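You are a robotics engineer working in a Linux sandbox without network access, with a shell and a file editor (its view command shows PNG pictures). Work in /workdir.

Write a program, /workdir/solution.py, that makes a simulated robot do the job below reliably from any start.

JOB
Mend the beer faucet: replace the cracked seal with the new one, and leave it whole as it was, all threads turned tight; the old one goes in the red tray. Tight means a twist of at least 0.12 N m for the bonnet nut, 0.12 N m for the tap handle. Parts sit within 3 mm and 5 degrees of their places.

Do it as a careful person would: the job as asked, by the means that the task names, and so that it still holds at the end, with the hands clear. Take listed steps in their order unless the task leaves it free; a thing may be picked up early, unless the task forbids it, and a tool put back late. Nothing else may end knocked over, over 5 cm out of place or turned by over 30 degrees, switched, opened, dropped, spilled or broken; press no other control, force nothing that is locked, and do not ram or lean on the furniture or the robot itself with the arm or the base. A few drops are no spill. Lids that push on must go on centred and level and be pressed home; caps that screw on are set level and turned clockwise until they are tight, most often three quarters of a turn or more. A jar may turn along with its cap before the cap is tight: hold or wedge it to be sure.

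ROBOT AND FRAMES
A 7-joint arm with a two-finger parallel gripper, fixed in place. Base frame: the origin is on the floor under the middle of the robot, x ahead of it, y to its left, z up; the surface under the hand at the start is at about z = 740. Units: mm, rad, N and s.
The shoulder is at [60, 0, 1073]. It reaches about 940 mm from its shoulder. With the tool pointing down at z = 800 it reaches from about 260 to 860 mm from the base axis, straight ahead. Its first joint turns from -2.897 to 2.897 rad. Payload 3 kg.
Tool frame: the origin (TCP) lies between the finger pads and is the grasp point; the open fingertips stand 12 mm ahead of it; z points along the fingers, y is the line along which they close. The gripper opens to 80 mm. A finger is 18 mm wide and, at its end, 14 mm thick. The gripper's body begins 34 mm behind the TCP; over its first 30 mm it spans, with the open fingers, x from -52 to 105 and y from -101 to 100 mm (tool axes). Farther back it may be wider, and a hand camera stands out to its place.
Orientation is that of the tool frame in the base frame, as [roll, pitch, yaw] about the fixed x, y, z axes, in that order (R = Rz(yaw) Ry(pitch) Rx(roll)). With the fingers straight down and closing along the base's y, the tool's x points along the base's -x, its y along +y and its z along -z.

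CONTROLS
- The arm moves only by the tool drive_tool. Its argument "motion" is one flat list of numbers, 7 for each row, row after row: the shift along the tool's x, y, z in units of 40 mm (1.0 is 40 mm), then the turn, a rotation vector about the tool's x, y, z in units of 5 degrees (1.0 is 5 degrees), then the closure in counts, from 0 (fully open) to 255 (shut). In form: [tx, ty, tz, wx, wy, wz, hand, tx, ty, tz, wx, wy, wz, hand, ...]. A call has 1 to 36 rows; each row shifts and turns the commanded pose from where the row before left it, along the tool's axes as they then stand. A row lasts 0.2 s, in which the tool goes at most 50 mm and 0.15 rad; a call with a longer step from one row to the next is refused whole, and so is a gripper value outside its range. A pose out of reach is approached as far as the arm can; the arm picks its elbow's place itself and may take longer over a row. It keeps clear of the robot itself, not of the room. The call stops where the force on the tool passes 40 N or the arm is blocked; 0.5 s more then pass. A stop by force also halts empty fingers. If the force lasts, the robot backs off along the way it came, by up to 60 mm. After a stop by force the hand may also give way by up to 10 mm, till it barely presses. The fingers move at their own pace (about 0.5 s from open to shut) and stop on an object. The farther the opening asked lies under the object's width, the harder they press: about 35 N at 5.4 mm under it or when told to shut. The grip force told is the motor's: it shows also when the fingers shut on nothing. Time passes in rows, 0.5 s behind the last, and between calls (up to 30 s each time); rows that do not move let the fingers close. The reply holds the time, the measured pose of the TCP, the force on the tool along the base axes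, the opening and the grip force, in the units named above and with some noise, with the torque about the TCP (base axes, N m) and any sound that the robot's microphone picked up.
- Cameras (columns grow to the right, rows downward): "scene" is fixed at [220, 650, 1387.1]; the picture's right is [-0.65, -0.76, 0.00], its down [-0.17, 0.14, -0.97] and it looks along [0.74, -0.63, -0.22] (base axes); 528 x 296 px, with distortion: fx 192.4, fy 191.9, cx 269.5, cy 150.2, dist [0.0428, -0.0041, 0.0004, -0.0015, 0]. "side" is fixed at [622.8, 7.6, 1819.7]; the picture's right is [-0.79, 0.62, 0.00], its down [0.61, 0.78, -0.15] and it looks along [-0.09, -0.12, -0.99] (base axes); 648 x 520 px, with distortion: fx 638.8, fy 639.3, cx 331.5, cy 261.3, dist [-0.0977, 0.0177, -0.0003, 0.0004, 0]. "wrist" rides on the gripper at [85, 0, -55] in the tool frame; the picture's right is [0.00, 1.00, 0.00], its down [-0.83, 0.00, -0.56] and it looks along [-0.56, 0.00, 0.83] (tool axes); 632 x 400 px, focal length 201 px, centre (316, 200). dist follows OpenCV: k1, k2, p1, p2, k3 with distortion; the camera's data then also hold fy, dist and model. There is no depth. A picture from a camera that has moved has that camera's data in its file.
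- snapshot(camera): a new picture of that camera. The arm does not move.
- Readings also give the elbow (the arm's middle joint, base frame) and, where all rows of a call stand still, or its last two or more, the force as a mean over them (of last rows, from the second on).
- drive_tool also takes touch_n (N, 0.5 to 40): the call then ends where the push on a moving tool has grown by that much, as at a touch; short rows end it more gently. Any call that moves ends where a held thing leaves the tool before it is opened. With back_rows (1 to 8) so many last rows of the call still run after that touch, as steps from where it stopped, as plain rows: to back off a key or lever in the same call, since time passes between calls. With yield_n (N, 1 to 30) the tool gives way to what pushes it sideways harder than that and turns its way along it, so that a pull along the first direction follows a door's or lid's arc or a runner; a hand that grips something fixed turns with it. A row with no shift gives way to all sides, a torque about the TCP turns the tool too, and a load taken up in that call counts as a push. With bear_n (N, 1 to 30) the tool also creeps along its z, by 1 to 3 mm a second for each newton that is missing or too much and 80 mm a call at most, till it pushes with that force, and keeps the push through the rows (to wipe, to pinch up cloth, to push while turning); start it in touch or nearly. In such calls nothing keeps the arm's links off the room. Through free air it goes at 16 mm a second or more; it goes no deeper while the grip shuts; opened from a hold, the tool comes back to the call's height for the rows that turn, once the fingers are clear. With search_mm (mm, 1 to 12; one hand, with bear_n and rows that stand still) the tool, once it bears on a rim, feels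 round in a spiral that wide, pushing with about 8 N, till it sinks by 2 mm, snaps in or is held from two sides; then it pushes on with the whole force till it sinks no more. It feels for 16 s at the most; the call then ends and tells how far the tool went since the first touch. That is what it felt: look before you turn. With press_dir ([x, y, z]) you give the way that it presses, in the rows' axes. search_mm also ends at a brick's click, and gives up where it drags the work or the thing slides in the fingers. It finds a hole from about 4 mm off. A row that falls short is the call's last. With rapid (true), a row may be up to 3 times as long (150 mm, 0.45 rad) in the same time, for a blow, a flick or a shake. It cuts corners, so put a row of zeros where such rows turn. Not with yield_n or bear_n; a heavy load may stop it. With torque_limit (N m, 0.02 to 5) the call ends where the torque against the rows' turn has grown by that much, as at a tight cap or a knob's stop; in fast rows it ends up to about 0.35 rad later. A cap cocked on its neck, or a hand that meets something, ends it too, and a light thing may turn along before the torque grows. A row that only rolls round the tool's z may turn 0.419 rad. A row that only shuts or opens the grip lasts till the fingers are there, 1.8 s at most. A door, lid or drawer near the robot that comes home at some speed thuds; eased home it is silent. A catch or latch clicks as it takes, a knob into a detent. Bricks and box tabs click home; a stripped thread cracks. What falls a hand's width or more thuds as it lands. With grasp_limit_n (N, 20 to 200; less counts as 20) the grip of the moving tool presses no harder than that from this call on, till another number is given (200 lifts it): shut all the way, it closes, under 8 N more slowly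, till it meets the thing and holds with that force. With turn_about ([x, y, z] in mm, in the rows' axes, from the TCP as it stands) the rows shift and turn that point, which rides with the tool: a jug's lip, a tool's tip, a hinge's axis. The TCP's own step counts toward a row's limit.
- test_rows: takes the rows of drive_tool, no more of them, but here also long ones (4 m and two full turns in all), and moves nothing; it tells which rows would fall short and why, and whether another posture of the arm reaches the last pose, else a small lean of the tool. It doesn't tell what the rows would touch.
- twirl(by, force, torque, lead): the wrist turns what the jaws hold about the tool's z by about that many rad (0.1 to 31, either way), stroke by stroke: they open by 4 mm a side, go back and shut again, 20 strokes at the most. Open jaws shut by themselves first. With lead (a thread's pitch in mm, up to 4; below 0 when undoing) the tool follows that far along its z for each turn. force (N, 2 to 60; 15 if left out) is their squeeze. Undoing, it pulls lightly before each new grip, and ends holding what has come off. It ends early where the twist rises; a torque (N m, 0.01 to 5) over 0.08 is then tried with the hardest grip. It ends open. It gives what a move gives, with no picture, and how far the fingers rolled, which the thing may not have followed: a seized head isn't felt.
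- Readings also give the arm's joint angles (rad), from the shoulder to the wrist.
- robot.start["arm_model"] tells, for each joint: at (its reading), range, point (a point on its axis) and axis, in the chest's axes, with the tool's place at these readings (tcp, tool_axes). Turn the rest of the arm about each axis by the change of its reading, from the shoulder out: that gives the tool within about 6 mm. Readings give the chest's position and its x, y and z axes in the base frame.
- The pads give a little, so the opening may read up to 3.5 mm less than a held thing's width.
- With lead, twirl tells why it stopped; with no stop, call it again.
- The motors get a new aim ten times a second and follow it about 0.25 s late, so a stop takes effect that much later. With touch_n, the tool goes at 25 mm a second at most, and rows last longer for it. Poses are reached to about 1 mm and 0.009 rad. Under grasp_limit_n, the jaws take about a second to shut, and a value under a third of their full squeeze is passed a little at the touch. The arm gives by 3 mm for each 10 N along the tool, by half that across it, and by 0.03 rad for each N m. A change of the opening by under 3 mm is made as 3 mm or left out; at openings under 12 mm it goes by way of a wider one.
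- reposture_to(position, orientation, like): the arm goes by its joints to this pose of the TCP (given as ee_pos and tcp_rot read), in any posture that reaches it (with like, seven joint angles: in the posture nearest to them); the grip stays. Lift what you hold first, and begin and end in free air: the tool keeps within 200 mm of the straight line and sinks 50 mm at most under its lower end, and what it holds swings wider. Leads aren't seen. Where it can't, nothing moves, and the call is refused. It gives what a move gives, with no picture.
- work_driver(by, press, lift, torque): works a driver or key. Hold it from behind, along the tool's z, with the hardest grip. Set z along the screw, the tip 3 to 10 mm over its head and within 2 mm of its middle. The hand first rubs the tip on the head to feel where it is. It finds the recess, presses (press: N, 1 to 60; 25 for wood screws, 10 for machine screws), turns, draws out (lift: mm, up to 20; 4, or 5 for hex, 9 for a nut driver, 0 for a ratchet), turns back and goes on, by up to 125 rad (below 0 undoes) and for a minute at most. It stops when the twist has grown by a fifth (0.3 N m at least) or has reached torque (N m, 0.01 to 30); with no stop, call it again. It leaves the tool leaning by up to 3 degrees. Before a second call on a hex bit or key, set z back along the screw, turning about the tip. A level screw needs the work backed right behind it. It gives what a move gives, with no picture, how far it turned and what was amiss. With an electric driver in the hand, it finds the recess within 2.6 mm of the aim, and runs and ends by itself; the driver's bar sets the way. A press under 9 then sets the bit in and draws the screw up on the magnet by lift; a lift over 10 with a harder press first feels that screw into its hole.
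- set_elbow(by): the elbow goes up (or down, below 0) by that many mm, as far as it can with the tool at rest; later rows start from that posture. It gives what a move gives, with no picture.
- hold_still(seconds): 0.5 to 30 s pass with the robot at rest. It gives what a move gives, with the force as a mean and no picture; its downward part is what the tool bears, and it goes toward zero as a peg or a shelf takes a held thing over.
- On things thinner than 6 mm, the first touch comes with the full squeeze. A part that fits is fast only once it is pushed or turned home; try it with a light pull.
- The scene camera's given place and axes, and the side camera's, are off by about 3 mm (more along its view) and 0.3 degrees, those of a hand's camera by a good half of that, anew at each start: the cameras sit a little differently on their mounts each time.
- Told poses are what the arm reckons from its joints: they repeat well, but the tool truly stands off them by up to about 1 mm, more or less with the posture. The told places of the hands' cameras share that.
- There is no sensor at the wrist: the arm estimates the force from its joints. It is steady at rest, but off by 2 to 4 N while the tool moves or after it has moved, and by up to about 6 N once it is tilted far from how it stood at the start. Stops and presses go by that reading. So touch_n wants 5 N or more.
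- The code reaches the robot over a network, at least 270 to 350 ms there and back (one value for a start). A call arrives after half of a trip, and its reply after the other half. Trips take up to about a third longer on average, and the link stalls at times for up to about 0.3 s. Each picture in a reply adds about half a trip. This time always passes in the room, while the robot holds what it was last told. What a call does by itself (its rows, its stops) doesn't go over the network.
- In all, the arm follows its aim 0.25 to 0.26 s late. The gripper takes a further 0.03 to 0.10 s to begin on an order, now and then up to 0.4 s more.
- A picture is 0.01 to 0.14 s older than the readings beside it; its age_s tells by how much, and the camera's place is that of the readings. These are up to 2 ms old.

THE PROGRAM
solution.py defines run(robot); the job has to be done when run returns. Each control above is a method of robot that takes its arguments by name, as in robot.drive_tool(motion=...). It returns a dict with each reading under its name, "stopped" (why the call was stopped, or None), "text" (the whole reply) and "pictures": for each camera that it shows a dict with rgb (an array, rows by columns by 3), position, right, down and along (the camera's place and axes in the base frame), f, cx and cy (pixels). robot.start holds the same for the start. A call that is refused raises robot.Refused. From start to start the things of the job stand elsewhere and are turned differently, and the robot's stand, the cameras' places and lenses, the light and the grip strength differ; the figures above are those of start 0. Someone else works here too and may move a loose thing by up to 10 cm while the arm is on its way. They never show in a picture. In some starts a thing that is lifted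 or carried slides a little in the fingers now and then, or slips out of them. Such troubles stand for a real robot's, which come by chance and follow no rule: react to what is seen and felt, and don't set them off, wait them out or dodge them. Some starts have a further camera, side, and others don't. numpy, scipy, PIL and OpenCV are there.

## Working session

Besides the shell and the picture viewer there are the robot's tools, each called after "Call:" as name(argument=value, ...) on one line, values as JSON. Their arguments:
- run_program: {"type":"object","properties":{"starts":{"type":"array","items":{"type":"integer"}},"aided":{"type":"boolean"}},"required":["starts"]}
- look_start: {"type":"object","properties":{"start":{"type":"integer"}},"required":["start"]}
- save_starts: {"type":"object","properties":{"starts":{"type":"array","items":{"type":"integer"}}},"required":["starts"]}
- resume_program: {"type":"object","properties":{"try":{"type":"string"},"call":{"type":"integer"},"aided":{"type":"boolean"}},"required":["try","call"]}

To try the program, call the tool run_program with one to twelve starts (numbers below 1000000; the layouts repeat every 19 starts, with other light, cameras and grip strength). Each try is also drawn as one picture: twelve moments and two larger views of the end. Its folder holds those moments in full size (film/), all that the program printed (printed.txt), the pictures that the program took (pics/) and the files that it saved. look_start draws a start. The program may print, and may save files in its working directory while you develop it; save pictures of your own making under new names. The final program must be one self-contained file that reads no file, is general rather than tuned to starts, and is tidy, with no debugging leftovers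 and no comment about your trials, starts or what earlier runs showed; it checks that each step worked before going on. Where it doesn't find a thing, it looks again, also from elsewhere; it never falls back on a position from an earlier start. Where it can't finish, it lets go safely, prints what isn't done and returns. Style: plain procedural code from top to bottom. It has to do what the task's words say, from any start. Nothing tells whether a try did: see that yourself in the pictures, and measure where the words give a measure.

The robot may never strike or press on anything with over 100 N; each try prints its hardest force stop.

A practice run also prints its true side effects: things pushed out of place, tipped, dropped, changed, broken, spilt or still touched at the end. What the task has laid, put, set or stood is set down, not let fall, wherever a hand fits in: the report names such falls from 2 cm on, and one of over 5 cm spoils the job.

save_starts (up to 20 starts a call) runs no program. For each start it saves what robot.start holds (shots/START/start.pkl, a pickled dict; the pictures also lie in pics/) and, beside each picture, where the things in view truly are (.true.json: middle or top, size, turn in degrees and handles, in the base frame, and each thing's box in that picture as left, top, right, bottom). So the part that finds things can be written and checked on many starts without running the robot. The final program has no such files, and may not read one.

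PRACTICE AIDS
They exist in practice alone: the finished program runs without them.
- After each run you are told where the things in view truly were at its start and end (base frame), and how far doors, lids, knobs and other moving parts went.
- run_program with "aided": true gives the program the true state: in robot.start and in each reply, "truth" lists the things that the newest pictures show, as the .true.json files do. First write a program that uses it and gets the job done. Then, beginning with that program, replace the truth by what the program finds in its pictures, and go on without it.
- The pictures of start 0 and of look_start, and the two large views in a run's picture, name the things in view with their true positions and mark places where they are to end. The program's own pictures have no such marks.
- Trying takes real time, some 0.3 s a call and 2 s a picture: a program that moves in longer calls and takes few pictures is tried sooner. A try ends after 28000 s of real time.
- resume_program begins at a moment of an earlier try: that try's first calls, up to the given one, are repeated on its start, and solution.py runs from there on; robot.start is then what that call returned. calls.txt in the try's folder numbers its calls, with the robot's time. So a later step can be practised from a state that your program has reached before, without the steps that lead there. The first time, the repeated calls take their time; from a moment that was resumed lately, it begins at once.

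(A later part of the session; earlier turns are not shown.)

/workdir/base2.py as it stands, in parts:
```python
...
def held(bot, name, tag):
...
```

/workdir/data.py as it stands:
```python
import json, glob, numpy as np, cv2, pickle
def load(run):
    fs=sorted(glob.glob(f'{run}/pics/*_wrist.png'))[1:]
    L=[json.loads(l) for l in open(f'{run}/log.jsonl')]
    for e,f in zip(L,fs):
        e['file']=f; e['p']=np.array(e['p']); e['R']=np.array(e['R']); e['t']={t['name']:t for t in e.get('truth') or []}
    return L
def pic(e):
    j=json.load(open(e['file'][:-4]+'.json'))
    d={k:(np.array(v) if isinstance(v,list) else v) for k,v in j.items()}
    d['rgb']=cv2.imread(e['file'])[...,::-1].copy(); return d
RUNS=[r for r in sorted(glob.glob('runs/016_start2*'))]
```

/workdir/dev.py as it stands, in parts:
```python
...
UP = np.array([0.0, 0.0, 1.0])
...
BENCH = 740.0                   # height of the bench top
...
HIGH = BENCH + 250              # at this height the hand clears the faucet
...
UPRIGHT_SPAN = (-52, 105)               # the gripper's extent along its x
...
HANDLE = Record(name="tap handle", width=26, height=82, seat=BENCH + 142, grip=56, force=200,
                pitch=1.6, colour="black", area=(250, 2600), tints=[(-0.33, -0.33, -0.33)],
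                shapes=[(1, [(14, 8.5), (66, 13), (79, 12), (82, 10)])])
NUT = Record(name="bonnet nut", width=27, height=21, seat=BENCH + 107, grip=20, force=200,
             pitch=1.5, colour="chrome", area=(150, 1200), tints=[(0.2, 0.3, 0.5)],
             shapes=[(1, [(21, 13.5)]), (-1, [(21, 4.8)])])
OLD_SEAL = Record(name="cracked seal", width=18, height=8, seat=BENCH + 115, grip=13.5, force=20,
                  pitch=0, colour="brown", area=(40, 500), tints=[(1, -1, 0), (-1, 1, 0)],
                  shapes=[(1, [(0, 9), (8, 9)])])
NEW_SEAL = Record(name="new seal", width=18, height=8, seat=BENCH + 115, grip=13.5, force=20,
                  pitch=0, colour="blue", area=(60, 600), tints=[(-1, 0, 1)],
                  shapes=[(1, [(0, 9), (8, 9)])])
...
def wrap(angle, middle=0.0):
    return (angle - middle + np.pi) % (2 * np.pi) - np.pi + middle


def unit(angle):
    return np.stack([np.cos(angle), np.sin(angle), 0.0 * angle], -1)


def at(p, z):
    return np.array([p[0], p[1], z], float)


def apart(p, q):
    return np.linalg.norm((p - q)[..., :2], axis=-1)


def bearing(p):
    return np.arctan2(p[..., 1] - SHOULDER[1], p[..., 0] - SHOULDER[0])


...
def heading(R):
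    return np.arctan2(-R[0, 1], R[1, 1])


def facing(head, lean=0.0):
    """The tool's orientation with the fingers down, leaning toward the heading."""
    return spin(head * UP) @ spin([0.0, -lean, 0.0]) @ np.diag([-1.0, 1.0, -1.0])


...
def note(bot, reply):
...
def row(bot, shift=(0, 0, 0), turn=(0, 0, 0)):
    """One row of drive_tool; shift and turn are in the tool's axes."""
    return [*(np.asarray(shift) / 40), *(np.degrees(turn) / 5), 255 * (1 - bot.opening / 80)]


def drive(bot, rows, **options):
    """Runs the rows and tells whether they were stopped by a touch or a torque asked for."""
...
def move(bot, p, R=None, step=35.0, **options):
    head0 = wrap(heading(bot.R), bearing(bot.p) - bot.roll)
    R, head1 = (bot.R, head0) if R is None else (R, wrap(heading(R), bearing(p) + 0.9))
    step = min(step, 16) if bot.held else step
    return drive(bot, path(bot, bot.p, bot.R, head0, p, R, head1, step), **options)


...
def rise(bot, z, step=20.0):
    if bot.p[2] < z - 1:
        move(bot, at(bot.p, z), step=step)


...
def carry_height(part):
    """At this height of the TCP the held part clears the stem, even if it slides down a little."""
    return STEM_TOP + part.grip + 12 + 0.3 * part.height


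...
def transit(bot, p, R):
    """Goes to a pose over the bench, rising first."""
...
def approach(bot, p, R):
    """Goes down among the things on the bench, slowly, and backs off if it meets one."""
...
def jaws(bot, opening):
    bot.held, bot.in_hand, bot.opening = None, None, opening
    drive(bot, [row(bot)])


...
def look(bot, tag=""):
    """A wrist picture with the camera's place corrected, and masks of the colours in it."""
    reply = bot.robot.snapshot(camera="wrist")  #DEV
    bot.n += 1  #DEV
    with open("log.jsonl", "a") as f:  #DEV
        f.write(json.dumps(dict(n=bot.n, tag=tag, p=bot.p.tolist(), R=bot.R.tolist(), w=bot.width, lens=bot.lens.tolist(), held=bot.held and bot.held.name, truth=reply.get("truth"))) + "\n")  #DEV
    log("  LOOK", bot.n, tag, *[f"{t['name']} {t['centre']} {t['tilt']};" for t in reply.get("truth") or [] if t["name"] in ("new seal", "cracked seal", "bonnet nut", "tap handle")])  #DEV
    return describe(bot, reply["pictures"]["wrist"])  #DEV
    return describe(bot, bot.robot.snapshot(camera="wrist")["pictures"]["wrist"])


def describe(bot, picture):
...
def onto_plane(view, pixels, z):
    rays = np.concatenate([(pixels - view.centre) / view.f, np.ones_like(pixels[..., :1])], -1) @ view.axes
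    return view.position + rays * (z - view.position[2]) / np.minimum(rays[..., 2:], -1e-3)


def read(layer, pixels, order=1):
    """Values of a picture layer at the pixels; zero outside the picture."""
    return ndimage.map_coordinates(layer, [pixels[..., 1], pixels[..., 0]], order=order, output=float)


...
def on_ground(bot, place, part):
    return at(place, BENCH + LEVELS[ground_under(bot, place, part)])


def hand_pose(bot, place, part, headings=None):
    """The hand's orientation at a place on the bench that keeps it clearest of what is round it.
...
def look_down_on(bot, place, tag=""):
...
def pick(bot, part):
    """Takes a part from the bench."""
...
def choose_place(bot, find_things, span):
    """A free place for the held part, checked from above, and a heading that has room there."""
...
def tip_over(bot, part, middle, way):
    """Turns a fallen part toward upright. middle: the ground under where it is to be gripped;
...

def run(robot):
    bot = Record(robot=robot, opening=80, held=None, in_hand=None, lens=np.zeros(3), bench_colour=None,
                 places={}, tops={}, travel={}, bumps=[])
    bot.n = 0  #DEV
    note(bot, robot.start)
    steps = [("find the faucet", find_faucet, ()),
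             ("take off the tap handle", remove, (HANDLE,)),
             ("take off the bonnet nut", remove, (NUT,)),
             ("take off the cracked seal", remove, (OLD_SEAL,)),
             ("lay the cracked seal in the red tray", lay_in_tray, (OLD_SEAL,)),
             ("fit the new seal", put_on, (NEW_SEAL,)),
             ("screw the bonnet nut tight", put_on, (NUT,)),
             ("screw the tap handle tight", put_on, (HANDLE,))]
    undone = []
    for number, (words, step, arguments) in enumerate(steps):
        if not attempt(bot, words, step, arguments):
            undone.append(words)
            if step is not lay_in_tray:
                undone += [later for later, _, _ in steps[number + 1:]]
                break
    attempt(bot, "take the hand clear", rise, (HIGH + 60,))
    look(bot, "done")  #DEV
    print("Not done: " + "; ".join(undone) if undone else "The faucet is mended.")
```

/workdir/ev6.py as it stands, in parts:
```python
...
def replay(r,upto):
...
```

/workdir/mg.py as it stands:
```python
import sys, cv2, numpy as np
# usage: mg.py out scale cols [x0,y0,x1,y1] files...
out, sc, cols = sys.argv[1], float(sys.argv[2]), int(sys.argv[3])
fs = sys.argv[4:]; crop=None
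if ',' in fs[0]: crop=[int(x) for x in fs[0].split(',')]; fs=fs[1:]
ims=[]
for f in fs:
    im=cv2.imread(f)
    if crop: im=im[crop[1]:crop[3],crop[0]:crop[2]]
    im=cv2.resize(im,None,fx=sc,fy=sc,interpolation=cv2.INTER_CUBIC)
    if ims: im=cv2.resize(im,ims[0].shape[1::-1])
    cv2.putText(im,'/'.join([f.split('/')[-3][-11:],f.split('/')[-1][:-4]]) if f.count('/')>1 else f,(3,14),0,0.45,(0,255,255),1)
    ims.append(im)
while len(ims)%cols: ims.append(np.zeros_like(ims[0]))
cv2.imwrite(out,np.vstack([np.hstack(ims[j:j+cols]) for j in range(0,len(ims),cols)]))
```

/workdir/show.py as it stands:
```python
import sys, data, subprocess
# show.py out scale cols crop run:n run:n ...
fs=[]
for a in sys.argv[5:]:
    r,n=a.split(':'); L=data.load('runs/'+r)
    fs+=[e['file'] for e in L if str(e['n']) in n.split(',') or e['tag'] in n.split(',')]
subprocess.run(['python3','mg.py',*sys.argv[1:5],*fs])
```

View /workdir/v/a.png

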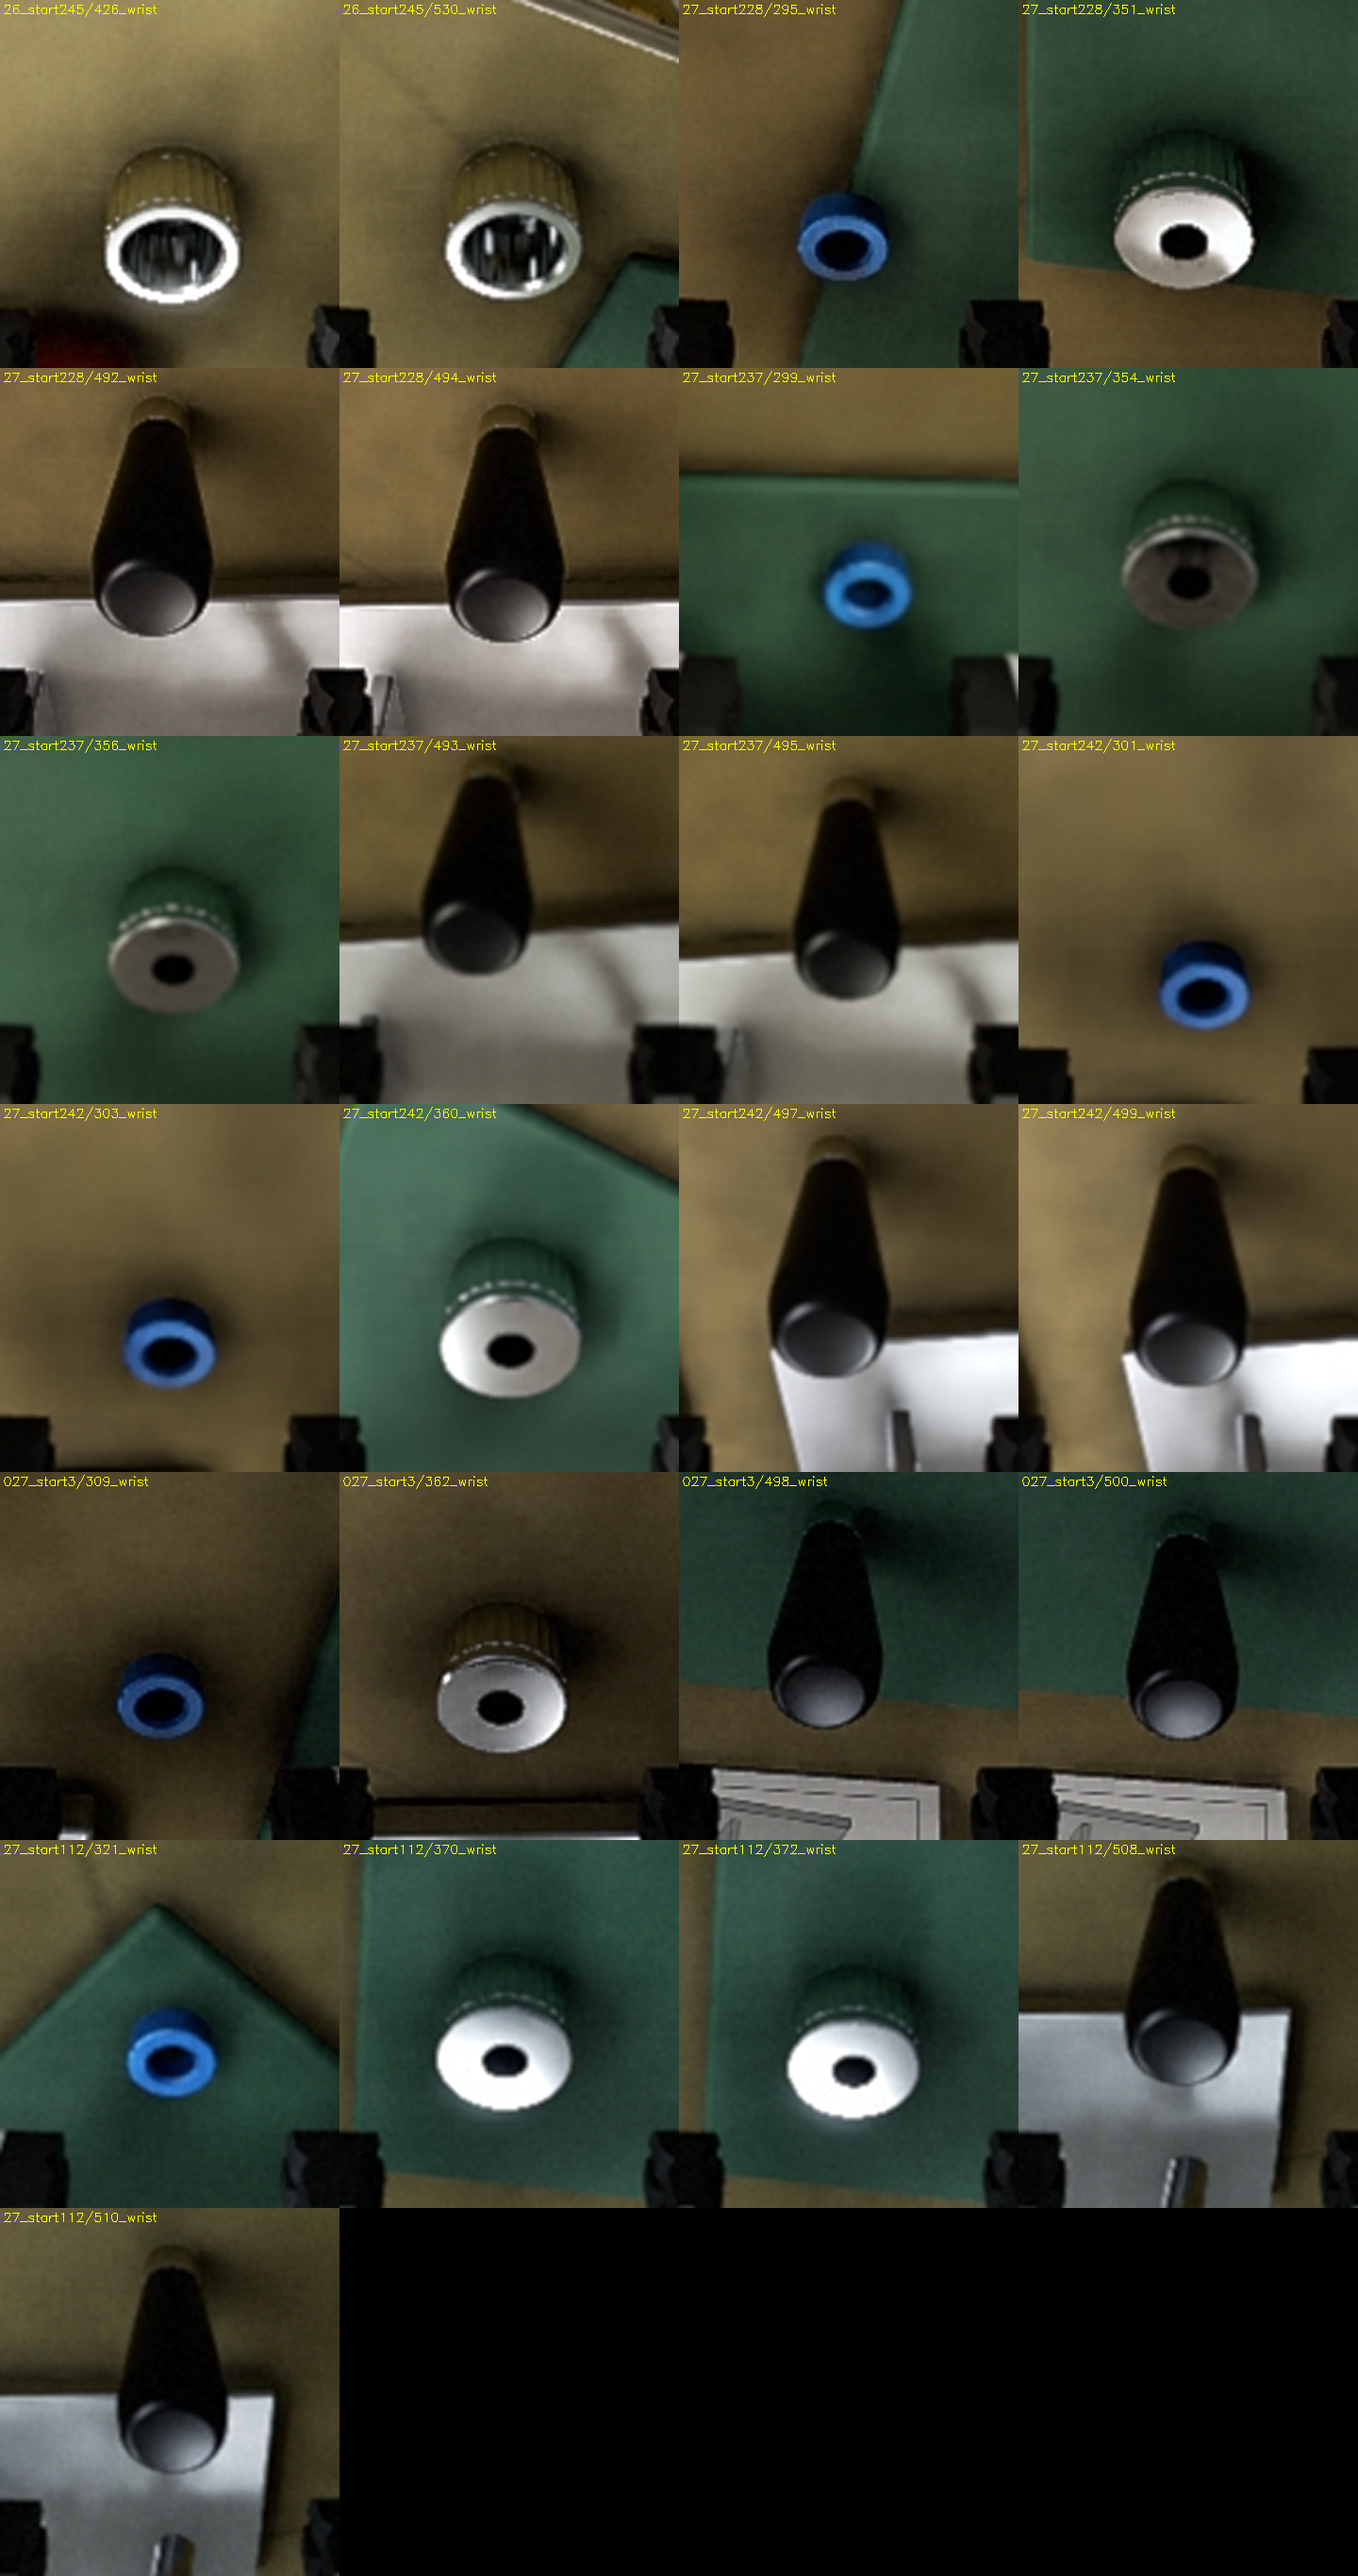

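```bash
cd /workdir && cat ev3.py | head -30; python - <<'E'
import data,glob,numpy as np
from ev3 import *
from dev import *
for r in ['runs/027_start244','runs/026_start245','runs/026_start241','runs/025_start238']:
    L=data.load(r)
    for e in L:
        t=e['t'].get('tap handle')
        if t and t['tilt']>20 and e['tag']=='hover' and apart(np.array(t['centre']),e['p'])<60:
            bot=Record(lens=np.array(e['lens']),bench_colour=None,R=e['R'],width=e['w'],held=None)
            v=describe(bot,data.pic(e))
            px=np.argwhere(ndimage.binary_opening(v.black&v.clear,iterations=2))[:,::-1].astype(float)
            P=onto_plane(v,px,752); P=P[apart(P,np.array(t['centre']))<50]
            c=P.mean(0); u=np.linalg.svd((P-c)[:,:2],full_matrices=False)[2][0]; u*=np.sign(u@(c-t['centre'])[:2])
            print(r,e['n'],t,np.degrees(np.arctan2(u[1],u[0])),c)
E
head -5 runs/027_start228/calls.txt | cut -c1-200; grep -n "LOOK\|stroke" runs/027_start228/trace.txt | sed -n 8,40p | cut -c1-60
```

```text
import data, glob, numpy as np, importlib, sys
import dev
from dev import Record, at, UP, STEM_TOP
dev.log=lambda *a:None
np.set_printoptions(precision=2,suppress=True,linewidth=200)
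def view_of(e,bc=None):
    bot=Record(R=e['R'],lens=np.array(e['lens']),width=e['w'],held=e['held'],bench_colour=bc)
    return dev.describe(bot,data.pic(e))
def looks(pat,tag):
    for r in sorted(glob.glob(pat)):
        try: L=data.load(r)
        except Exception: continue
        for e in L:
            if e['tag']==tag: yield r,e
if __name__=='__main__':
    V=[(r,view_of(e),at(e['t']['cracked seal' if 'cracked seal' in e['t'] and e['t']['cracked seal']['centre'][2]>850 else 'bonnet nut']['centre'],898) if 0 else at(e['p'],898),e) for r,e in looks('runs/02[45]_*','stem')]
    print(len(V))
    base=None
    for tint in ((.5,.5,-1),(.6,.4,-1),(.8,.2,-1),(1,0,-1)):
      for rs,rt,rr in ((4,4,3.3),(3.8,4,3.3),(3.7,3.9,3.3),(3.6,3.8,3.3),(3.8,3.8,3.1)):
        P=Record(name='s',height=0,tint=tint,shapes=[(1,[(-25,rs),(-3,rs),(-0.7,rt),(0,rr)])])
        o=[dev.fit(v,P,g,5) for r,v,g,e in V]
        f=np.array([e['R'].T@(x[0]-g) for x,(r,v,g,e) in zip(o,V)]); m=np.array([x[1] for x in o])
        if base is None: base=f
        print(tint,rs,rt,rr,'match',np.percentile(m,[0,5,25,50]),'shift',(f-base).mean(0)[:2],(f-base).std(0)[:2])
runs/027_start244 72 {'name': 'tap handle', 'centre': [464.0, 471.0, 752.0], 'size': [26.0, 26.0, 82.0], 'yaw': 60.0, 'tilt': 87, 'foot_top_z': [731.0, 772.0]} 142.91637400872372 [456.06 475.93 752.  ]
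runs/027_start244 96 {'name': 'tap handle', 'centre': [464.0, 471.0, 752.0], 'size': [26.0, 26.0, 82.0], 'yaw': 60.0, 'tilt': 87, 'foot_top_z': [731.0, 772.0]} 142.82652407928055 [455.65 476.13 752.  ]
runs/026_start245 32 {'name': 'tap handle', 'centre': [175.0, 533.0, 752.0], 'size': [26.0, 26.0, 82.0], 'yaw': 169.0, 'tilt': 87, 'foot_top_z': [731.0, 773.0]} -103.91103623885824 [170.95 522.36 752.  ]
runs/026_start245 46 {'name': 'tap handle', 'centre': [175.0, 533.0, 752.0], 'size': [26.0, 26.0, 82.0], 'yaw': 169.0, 'tilt': 87, 'foot_top_z': [731.0, 773.0]} -104.7446036762823 [171.27 522.29 752.  ]
runs/026_start245 67 {'name': 'tap handle', 'centre': [175.0, 533.0, 752.0], 'size': [26.0, 26.0, 82.0], 'yaw': 169.0, 'tilt': 87, 'foot_top_z': [731.0, 773.0]} -104.97805055322011 [171.43 522.42 752.  ]
runs/026_start245 79 {'name': 'tap handle', 'centre': [175.0, 533.0, 752.0], 'size': [26.0, 26.0, 82.0], 'yaw': 169.0, 'tilt': 87, 'foot_top_z': [731.0, 773.0]} -105.36819331947719 [171.67 523.09 752.  ]
runs/026_start241 70 {'name': 'tap handle', 'centre': [446.0, 166.0, 752.0], 'size': [26.0, 26.0, 82.0], 'yaw': -159.0, 'tilt': 87, 'foot_top_z': [732.0, 772.0]} -72.23777789521807 [443.96 160.66 752.  ]
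runs/026_start241 83 {'name': 'tap handle', 'centre': [446.0, 166.0, 752.0], 'size': [26.0, 26.0, 82.0], 'yaw': -159.0, 'tilt': 87, 'foot_top_z': [732.0, 772.0]} -73.08434927332316 [444.23 160.54 752.  ]
runs/026_start241 99 {'name': 'tap handle', 'centre': [446.0, 166.0, 752.0], 'size': [26.0, 26.0, 82.0], 'yaw': -159.0, 'tilt': 87, 'foot_top_z': [732.0, 772.0]} -72.9655101506919 [443.78 160.47 752.  ]
runs/026_start241 113 {'name': 'tap handle', 'centre': [446.0, 166.0, 752.0], 'size': [26.0, 26.0, 82.0], 'yaw': -159.0, 'tilt': 87, 'foot_top_z': [732.0, 772.0]} -72.13159334727322 [444.16 160.69 752.  ]
runs/025_start238 43 {'name': 'tap handle', 'centre': [124.0, 493.0, 752.0], 'size': [26.0, 26.0, 82.0], 'yaw': -61.0, 'tilt': 87, 'foot_top_z': [736.0, 768.0]} -9.212940815180868 [129.97 491.52 752.  ]
runs/025_start238 57 {'name': 'tap handle', 'centre': [124.0, 493.0, 752.0], 'size': [26.0, 26.0, 82.0], 'yaw': -61.0, 'tilt': 87, 'foot_top_z': [736.0, 768.0]} -9.175777385149916 [129.6  491.63 752.  ]
runs/025_start238 71 {'name': 'tap handle', 'centre': [124.0, 493.0, 752.0], 'size': [26.0, 26.0, 82.0], 'yaw': -61.0, 'tilt': 87, 'foot_top_z': [736.0, 768.0]} -10.385048155200574 [129.06 491.2  752.  ]
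runs/025_start238 86 {'name': 'tap handle', 'centre': [124.0, 493.0, 752.0], 'size': [26.0, 26.0, 82.0], 'yaw': -61.0, 'tilt': 87, 'foot_top_z': [736.0, 768.0]} -8.780043418821354 [129.79 491.22 752.  ]
runs/025_start238 100 {'name': 'tap handle', 'centre': [124.0, 493.0, 752.0], 'size': [26.0, 26.0, 82.0], 'yaw': -61.0, 'tilt': 87, 'foot_top_z': [736.0, 768.0]} -9.750579288116874 [129.39 491.07 752.  ]
1 0.2 s test_rows
2 1.8 s drive_tool
3 2.9 s drive_tool
4 3.3 s snapshot
5 5.2 s drive_tool
26:  LOOK 8 ring new seal [702.0, 25.0, 750.0] 0; bonnet nut
31:  LOOK 9 handle new seal [702.0, 25.0, 750.0] 0; bonnet n
46:  stroke 966.06 rise 0.0
58:  stroke 966.89 rise 0.0
67:  stroke 967.71 rise 0.0
77:  stroke 968.54 rise 0.0
85:  stroke 969.36 rise 0.0
97:  stroke 970.19 rise 3.1
100:  LOOK 10 spot new seal [702.0, 25.0, 750.0] 0; bonnet n
109:  LOOK 11 set new seal [702.0, 25.0, 750.0] 0; bonnet nu
112:  LOOK 12 stem new seal [702.0, 25.0, 750.0] 0; bonnet n
115:  LOOK 13 stem new seal [702.0, 25.0, 750.0] 0; bonnet n
118:  LOOK 14 stem new seal [702.0, 25.0, 750.0] 0; bonnet n
137:  stroke 869.56 rise 0.0
148:  stroke 870.26 rise 0.0
156:  stroke 870.95 rise 0.0
164:  stroke 871.64 rise 0.0
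172:  stroke 872.34 rise 0.0
184:  stroke 873.03 rise 0.0
194:  stroke 873.73 rise 0.0
202:  stroke 874.43 rise 0.0
210:  stroke 875.13 rise 0.0
222:  stroke 875.83 rise 0.1
230:  stroke 876.53 rise 0.0
238:  stroke 877.23 rise 3.5
241:  LOOK 15 spot new seal [702.0, 25.0, 750.0] 0; bonnet n
250:  LOOK 16 set new seal [702.0, 25.0, 750.0] 0; bonnet nu
253:  LOOK 17 stem new seal [702.0, 25.0, 750.0] 0; bonnet n
256:  LOOK 18 stem new seal [702.0, 25.0, 750.0] 0; bonnet n
259:  LOOK 19 stem new seal [702.0, 25.0, 750.0] 0; bonnet n
273:  LOOK 20 tray new seal [702.0, 25.0, 750.0] 0; bonnet n
281:  LOOK 21 in tray new seal [702.0, 25.0, 750.0] 0; bonne
286:  LOOK 22 stem new seal [702.0, 25.0, 750.0] 0; bonnet n
```

```bash
cd /workdir && cat > mk.py <<'E'
# mk.py run look_number : pickles the program's state at that look, prints the call number
import sys,pickle,re
from ev6 import *
r,n='runs/'+sys.argv[1],int(sys.argv[2])
bot,L,V=replay(r,n); e=L[n-1]
T=open(r+'/trace.txt').read()
T0=T[:T.index(f'LOOK {n} ')]
S=dict(ground=bot.ground,bench=bot.bench,bench_colour=bot.bench_colour,front=bot.front,lens=np.array(e['lens']),held=e['held'])
S['axis']=at([x['p'] for x in L[:n] if x['tag'] in('stem','handle')][-1],0)
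S['places']={}
for x in L[:n]:
    for k,t in x['t'].items():
        if k in('new seal','cracked seal','bonnet nut','tap handle'):
            S['places'].pop(k,None)
            if t['centre'][2]<800: S['places'][k]=at(t['centre'],740)
tops=[float(x) for x in re.findall(r'## top .* (\S+)',T)[:3]]
S['tops']={p.seat:p.seat+p.height+t for p,t in zip((HANDLE,NUT,OLD_SEAL),tops)}
S['travel']={HANDLE.name:5.0,NUT.name:8.3}
pickle.dump(S,open('state.pkl','wb')); print(e['tag'],e['held'],e['file'],S['places'])
E
cat > h_common.py <<'E'


import pickle
PARTS = {p.name: p for p in (HANDLE, NUT, OLD_SEAL, NEW_SEAL)}
def resume(robot):
    S = pickle.load(open("/workdir/state.pkl", "rb"))
    bot = new_bot(robot)
    bot.__dict__.update(S)
    note(bot, robot.start)
    bot.lean = 0.0
    if bot.held:
        bot.held = PARTS[bot.held]; bot.opening = 0; bot.in_hand = bot.held.grip * UP
    return bot
def truth_of(bot, part):
    t = [t for t in bot.truth or [] if t["name"] == part.name]
    return (np.array(t[0]["centre"]), t[0]["tilt"]) if t else (None, None)
def drop(bot, rng, low=False):
    part = bot.held
    rise(bot, carry_height(part))
    F = unit(bot.front); Lf = unit(bot.front + np.pi / 2)
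    place, _ = choose_place(bot, tall_things, UPRIGHT_SPAN)
    s = rng.uniform(0.3, 1.0)
    p = at(bot.axis + s * (place - bot.axis), carry_height(part))
    transit(bot, p, facing(bearing(p) + rng.uniform(-0.5, 0.5)))
    if s > 0.75:
        move(bot, at(p, rng.uniform(BENCH + part.grip + 60, p[2])))
    bot.held, bot.in_hand, bot.opening = None, None, 60
    drive(bot, [row(bot, rng.normal(0, 2, 3) * [1, 1, 0], rng.normal(0, 0.03, 3))] * 3)
    bot.places[part.name] = at(bot.p, BENCH)
    print("DROP from", np.round(bot.p - bot.axis))
    rise(bot, HIGH)
E
python - <<'E'
s=open('/workdir/dev.py').read()
s=s.replace('''    bot.n += 1  #DEV
''','''    bot.n += 1; bot.truth = reply.get("truth")  #DEV
''')
s=s.replace('''def run(robot):
    bot = Record(robot=robot, opening=80, held=None, in_hand=None, lens=np.zeros(3), bench_colour=None,
                 places={}, tops={}, travel={}, bumps=[])
    bot.n = 0  #DEV
''','''def new_bot(robot):
    return Record(robot=robot, opening=80, held=None, in_hand=None, lens=np.zeros(3), bench_colour=None,
                  n=0,  #DEV
                  places={}, tops={}, travel={}, bumps=[], way=None)


def run(robot):
    bot = new_bot(robot)
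''')
open('/workdir/dev.py','w').write(s)
E
cat > h1.py <<'E'
def run(robot):
    bot = resume(robot); part = NUT; rng = np.random.default_rng(1)
    for k in range(5):
        drop(bot, rng)
        for tips in range(5):
            look_down_on(bot, bot.places[part.name], "high")
            c, tilt = truth_of(bot, part)
            if c is None:
                look_down_on(bot, bot.axis - 100 * unit(bot.front), "high"); c, tilt = truth_of(bot, part)
            print("nut", c, tilt)
            if c is None or c[2] < 730: return
            bot.opening = 80
            look_down_on(bot, c, "high"); c, tilt = truth_of(bot, part)
            bot.places[part.name] = at(c, BENCH)
            foot = on_ground(bot, c, part)
            if tilt < 10:
                pick(bot, part); break
            R, bot.lean = hand_pose(bot, foot, part)
            bot.opening = 60
            move(bot, at(foot, bot.p[2]), R)
            approach(bot, foot + 53 * UP, R); look(bot, "hover")
            if tilt > 150:
                tip_over(bot, part, foot, None); continue
            head = heading(R); sign = 1 if wrap(head - bearing(foot), 0.9) < 1.2 else -1
            for turn in (0, 1, 0):
                h = head + sign * turn * np.pi / 2
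                move(bot, foot + 53 * UP, facing(h)); look(bot, "hover")
                c, tilt = truth_of(bot, part)
                approach(bot, at(c, foot[2] + 17), facing(h))
                bot.opening = 0; drive(bot, [row(bot)]); w = bot.width
                jaws(bot, 60); rise(bot, foot[2] + 53); look(bot, "hover")
                c, tilt = truth_of(bot, part)
                print(" width", w, c, tilt, "heading", h)
                if abs(w - 26.5) < 2: break
            if bot.way is not None and np.cos(bot.way - h) < 0: h += np.pi
            tip_over(bot, part, at(c, foot[2]), h)
E
python mk.py 027_start228 15; cat dev.py h_common.py h1.py > solution.py
```

```text
spot bonnet nut runs/027_start228/pics/240_wrist.png {'new seal': array([702.,  25., 740.]), 'tap handle': array([547., -67., 740.])}
```

Call:
resume_program(try="027_start228", call=240, aided=true)

```text
start 228: the program crashed; ended at 405 s after 1 calls; force stops 0; side effects: none; picture: runs/028_start228/film.png
truly, at the start (base frame, mm): new seal middle [702.0, 25.0, 750.0], turned 121.0 degrees; bonnet nut middle [647.0, -138.0, 857.0], turned -135.0 degrees; tap handle middle [647.0, -138.0, 923.0], turned -135.0 degrees; faucet scrap top [460.0, -269.0, 744.0], turned -135.0 degrees
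truly, at the end (base frame, mm): new seal middle [702.0, 25.0, 750.0], turned 121.0 degrees; bonnet nut middle [779.0, -11.0, 756.0], turned 53.0 degrees; tap handle middle [547.0, -67.0, 781.0], turned 98.0 degrees; cracked seal middle [464.0, -269.0, 748.0], turned -133.0 degrees; faucet scrap top [460.0, -269.0, 744.0], turned -135.0 degrees; beer faucet middle [630.0, -156.0, 819.0], turned -135.0 degrees; faucet leaflet middle [810.0, -251.0, 873.0], turned -134.0 degrees; red tray middle [460.0, -269.0, 752.0], turned -135.0 degrees; bar mat middle [774.0, 69.0, 743.0], turned -140.0 degrees; table football ball middle [536.0, -371.0, 761.0], turned 125.0 degrees; odds dish middle [536.0, -371.0, 749.0], turned -145.0 degrees
Traceback (most recent call last):
  File "solution.py", line 1025, in run
    drop(bot, rng)
    ~~~~^^^^^^^^^^
  File "solution.py", line 1009, in drop
    rise(bot, carry_height(part))
    ~~~~^^^^^^^^^^^^^^^^^^^^^^^^^
  File "solution.py", line 181, in rise
    move(bot, at(bot.p, z), step=step)
    ~~~~^^^^^^^^^^^^^^^^^^^^^^^^^^^^^^
  File "solution.py", line 167, in move
    return drive(bot, path(bot, bot.p, bot.R, head0, p, R, head1, step), **options)
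  File "solution.py", line 138, in drive
    raise Trouble(f"the {name} slipped out of the fingers")
<run_path>.Trouble: the bonnet nut slipped out of the fingers
```

```bash
cd /workdir && grep snapshot runs/027_start228/calls.txt | sed -n 12,24p; ls runs/027_start228/pics | grep wrist.png | sed -n 13,25p | tr '\n' ' '; sed -n 238,242p runs/027_start228/trace.txt | cut -c1-100; sed -n 225,243p runs/027_start228/calls.txt
```

```text
90 151.7 s snapshot
92 154.8 s snapshot
94 157.0 s snapshot
202 327.2 s snapshot
208 344.1 s snapshot
211 349.3 s snapshot
213 352.4 s snapshot
215 354.8 s snapshot
226 375.6 s snapshot
232 391.7 s snapshot
235 396.6 s snapshot
237 399.8 s snapshot
239 402.1 s snapshot
114_wrist.png 117_wrist.png 119_wrist.png 240_wrist.png 247_wrist.png 250_wrist.png 252_wrist.png 255_wrist.png 267_wrist.png 273_wrist.png 277_wrist.png 279_wrist.png 281_wrist.png   stroke 877.23 rise 3.5
    t321.4 p[647.0, -137.7, 936.4] r[3.137, 0.003, -0.071] F[0.2, -0.1, -0.9] Tz0.19 w26.9 q7 -2.972
    t326.9 p[811.2, 0.1, 936.4] r[-3.138, 0.0, -3.138] F[0.8, -0.1, 1.3] Tz0.21 w26.9 q7 0.099 
  LOOK 15 spot new seal [702.0, 25.0, 750.0] 0; bonnet nut [810.0, 1.0, 927.0] 0; tap handle [547.0,
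  spot [780. -12. 746.] -0.7
225 375.3 s drive_tool
226 375.6 s snapshot
227 377.2 s drive_tool
228 383.9 s drive_tool
229 388.2 s drive_tool
230 389.5 s drive_tool
231 391.3 s drive_tool
232 391.7 s snapshot
233 393.6 s drive_tool
234 396.2 s drive_tool
235 396.6 s snapshot
236 399.3 s drive_tool
237 399.8 s snapshot
238 401.7 s drive_tool
239 402.1 s snapshot
240 403.9 s drive_tool
241 405.0 s drive_tool
242 406.0 s drive_tool
243 407.1 s drive_tool
```

```bash
cd /workdir && sed -i "s/print(e\['tag'\],e\['held'\],e\['file'\]/print(e['tag'],e['held'],'CALL',[l for l in open(r+'\/calls.txt') if 'snapshot' in l][n-1].strip()/" mk.py && python mk.py 027_start228 15
```

```text
spot bonnet nut CALL 202 327.2 s snapshot {'new seal': array([702.,  25., 740.]), 'tap handle': array([547., -67., 740.])}
```

Call:
resume_program(try="027_start228", call=202, aided=true)

```text
start 228: the program crashed; ended at 360 s after 21 calls; force stops 0; side effects: faucet body is still touched; picture: runs/029_start228/film.png
truly, at the start (base frame, mm): new seal middle [702.0, 25.0, 750.0], turned 121.0 degrees; bonnet nut middle [647.0, -138.0, 857.0], turned -135.0 degrees; tap handle middle [647.0, -138.0, 923.0], turned -135.0 degrees; faucet scrap top [460.0, -269.0, 744.0], turned -135.0 degrees
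truly, at the end (base frame, mm): new seal middle [702.0, 25.0, 750.0], turned 121.0 degrees; bonnet nut middle [740.0, -51.0, 750.0], turned 117.0 degrees; tap handle middle [547.0, -67.0, 781.0], turned 98.0 degrees; faucet scrap top [460.0, -269.0, 744.0], turned -135.0 degrees; bar mat middle [774.0, 69.0, 743.0], turned -140.0 degrees; beer faucet middle [630.0, -156.0, 819.0], turned -135.0 degrees; faucet leaflet middle [810.0, -251.0, 873.0], turned -134.0 degrees; red tray middle [460.0, -269.0, 752.0], turned -135.0 degrees; table football ball middle [536.0, -371.0, 761.0], turned 125.0 degrees; odds dish middle [536.0, -371.0, 749.0], turned -145.0 degrees
DROP from [ 93.  80. 937.]
nut [740. -51. 750.] 0
Traceback (most recent call last):
  File "solution.py", line 1038, in run
    pick(bot, part); break
    ~~~~^^^^^^^^^^^
  File "solution.py", line 689, in pick
    raise Trouble(f"the fingers met something at the {part.name}")
<run_path>.Trouble: the fingers met something at the bonnet nut
```

```bash
cd /workdir && cut -c1-200 runs/029_start228/trace.txt | tail -22; python show.py v/a.png 1 2 0,0,632,400 029_start228:high,hover
```

```text
    t331.5 p[739.9, -49.9, 936.5] r[3.135, 0.005, -2.765] F[2.4, 2.0, 1.5] Tz0.04 w26.9 q7 -0.311 
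    t333.0 p[741.0, -58.4, 936.8] r[-3.105, 0.052, -2.809] F[-0.6, 0.3, 0.3] Tz0.14 w59.8 q7 -0.258  heard=thud
    t334.5 p[740.9, -58.2, 989.3] r[-3.107, 0.052, -2.81] F[-0.7, 0.6, 0.1] Tz0.1 w59.8 q7 -0.283 
    t336.1 p[741.4, -58.3, 989.6] r[-3.14, -0.005, 3.052] F[0.1, -0.8, 0.8] Tz0.11 w59.8 q7 0.103 
  LOOK 2 high new seal [702.0, 25.0, 750.0] 0; bonnet nut [740.0, -51.0, 750.0] 0; tap handle [547.0, -67.0, 781.0] 0; cracked seal [647.0, -138.0, 859.0] 0;
    t337.9 p[740.2, -51.0, 990.5] r[-3.14, 0.006, 3.07] F[0.6, -0.2, 0.6] Tz0.01 w79.9 q7 0.098 
  LOOK 3 high new seal [702.0, 25.0, 750.0] 0; bonnet nut [740.0, -51.0, 750.0] 0; tap handle [547.0, -67.0, 781.0] 0; cracked seal [647.0, -138.0, 859.0] 0;
    t339.5 p[739.3, -51.3, 990.3] r[-3.138, -0.002, 3.065] F[0.3, -1.2, 0.9] Tz0.06 w79.9 q7 0.103 
  LOOK 4 high new seal [702.0, 25.0, 750.0] 0; bonnet nut [740.0, -51.0, 750.0] 0; tap handle [547.0, -67.0, 781.0] 0; cracked seal [647.0, -138.0, 859.0] 0;
  blob bonnet nut [738.73 -49.28 752.6 ] 596.76 0.91
  heading -0.7 -29.86 -90.97
    t342.2 p[739.3, -50.0, 989.6] r[3.137, -0.005, 2.367] F[0.0, -0.4, -0.3] Tz0.03 w49.0 q7 0.757 
    t351.0 p[738.7, -49.0, 793.1] r[-3.141, 0.0, 2.372] F[0.3, 1.1, 2.0] Tz0.18 w49.0 q7 0.803 
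  LOOK 5 hover new seal [702.0, 25.0, 750.0] 0; bonnet nut [740.0, -51.0, 750.0] 0; tap handle [547.0, -67.0, 781.0] 0;
  fit bonnet nut [739.89 -50.61 740.  ] off [ 1.16 -1.33] dz 4.46 match 0.98
    t353.1 p[740.2, -49.8, 778.5] r[-3.138, 0.0, 2.372] F[3.6, 1.9, 2.2] Tz0.04 w49.0 q7 0.803 
    t354.2 p[740.1, -49.8, 778.3] r[-3.136, 0.002, 2.372] F[3.7, 3.0, 2.8] Tz0.01 w49.0 q7 0.805 
    t355.3 p[740.2, -50.0, 778.1] r[-3.133, 0.002, 2.37] F[4.5, 4.6, 2.5] Tz-0.06 w49.0 q7 0.808 
    t356.4 p[740.2, -50.1, 778.0] r[-3.133, 0.002, 2.37] F[4.4, 4.6, 2.6] Tz-0.06 w49.0 q7 0.808 
    t357.5 p[740.2, -50.1, 778.0] r[-3.133, 0.002, 2.37] F[4.5, 4.5, 2.7] Tz-0.05 w49.0 q7 0.808 
    t358.6 p[739.9, -49.9, 778.0] r[-3.133, 0.002, 2.374] F[7.1, 5.0, 1.8] Tz0.0 w49.0 q7 0.806 
    t359.9 p[740.5, -50.0, 777.0] r[-3.14, 0.002, 2.374] F[5.7, 3.8, -0.6] Tz0.1 w49.0 q7 0.799 stopped in row 2: the force on the tool changed by as much as was asked; the commanded pose now lies on 
```

View /workdir/runs/029_start228/film.png

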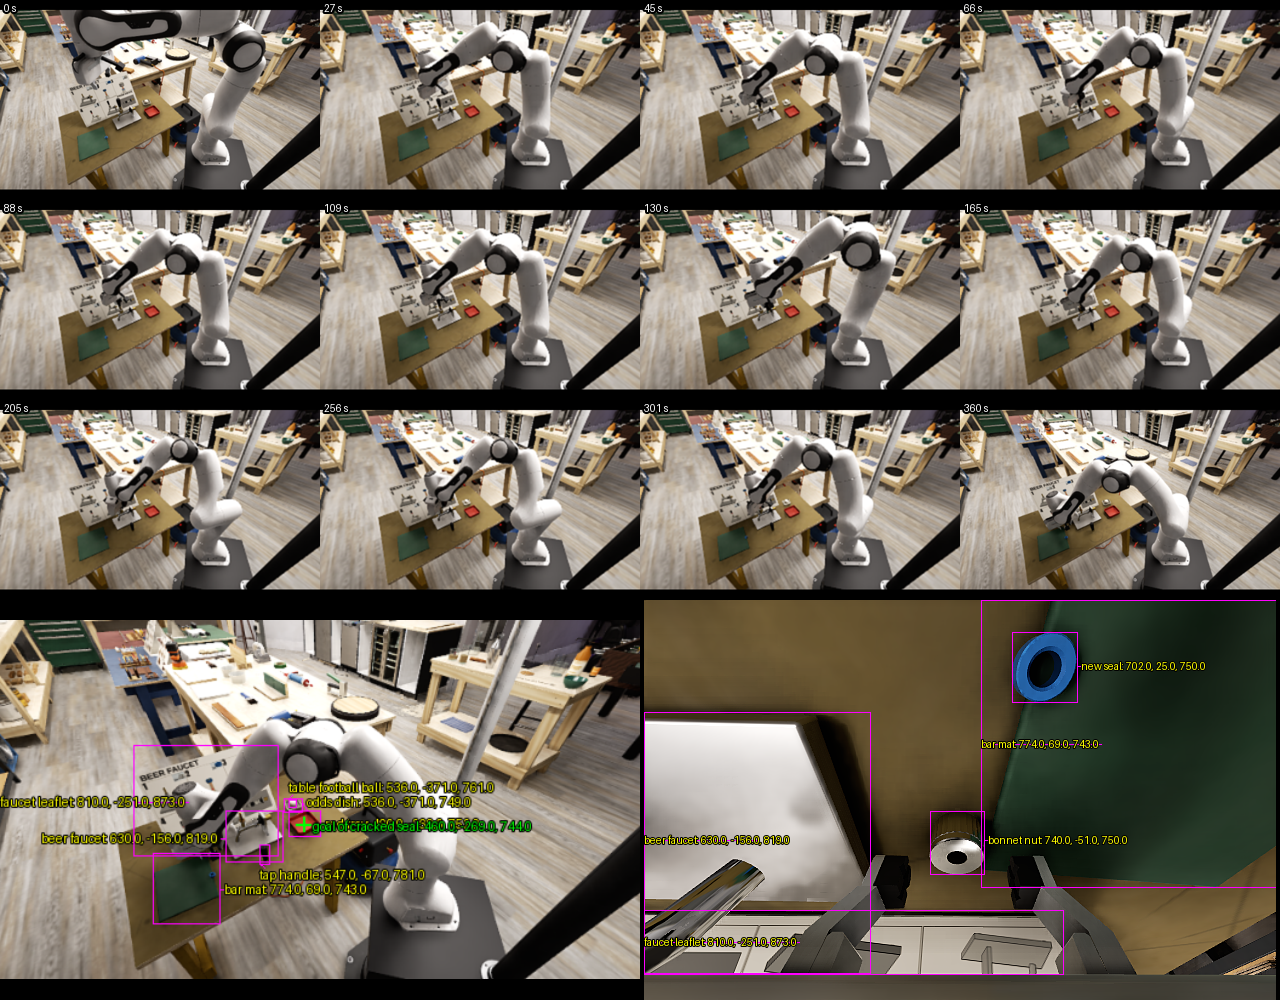

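```bash
cd /workdir && ls runs/029_start228/film start0/pics; python - <<'E'
import glob,pickle,json,numpy as np,cv2
# crops of the hand in scene/side pictures of saved starts
out=[]
for d in sorted(glob.glob('shots/*')):
    S=pickle.load(open(d+'/start.pkl','rb'))
    p=np.array(S['ee_pos'])
    for c in ('scene','side'):
        P=S['pictures'].get(c)
        if not P: continue
        A=np.array([P['right'],P['down'],P['along']]); q=A@(p+[0,0,70]-np.array(P['position']))
        if q[2]<50: continue
        u=P['cx']+P['f']*q[0]/q[2]; v=P['cy']+P['f']*q[1]/q[2]; s=P['f']/q[2]
        h,w=P['rgb'].shape[:2]; r=int(150*s)
        if r<u<w-r and r<v<h-r: out.append((s,d,c,P['rgb'][int(v)-r:int(v)+r,int(u)-r:int(u)+r]))
out.sort(key=lambda x:-x[0]); print([(round(o[0],2),o[1],o[2]) for o in out[:12]])
ims=[cv2.resize(o[3][...,::-1],(360,360),interpolation=cv2.INTER_CUBIC) for o in out[:12]]
cv2.imwrite('v/a.png',np.vstack([np.hstack(ims[k:k+4]) for k in (0,4,8)]))
E
```

```text
runs/029_start228/film:
00_0s.png
01_27s.png
02_45s.png
03_66s.png
04_88s.png
05_109s.png
06_130s.png
07_165s.png
08_205s.png
09_256s.png
10_301s.png
11_360s.png

start0/pics:
000_scene.json
000_scene.png
000_side.json
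000_side.png
000_wrist.json
000_wrist.png
[(np.float64(1.16), 'shots/1961', 'side'), (np.float64(1.13), 'shots/1966', 'side'), (np.float64(1.12), 'shots/114', 'side'), (np.float64(1.12), 'shots/1928', 'side'), (np.float64(1.09), 'shots/1963', 'side'), (np.float64(1.08), 'shots/1902', 'side'), (np.float64(1.07), 'shots/106', 'side'), (np.float64(1.07), 'shots/1936', 'side'), (np.float64(1.03), 'shots/15', 'side'), (np.float64(1.0), 'shots/116', 'side'), (np.float64(0.98), 'shots/100', 'side'), (np.float64(0.94), 'shots/1942', 'side')]
```

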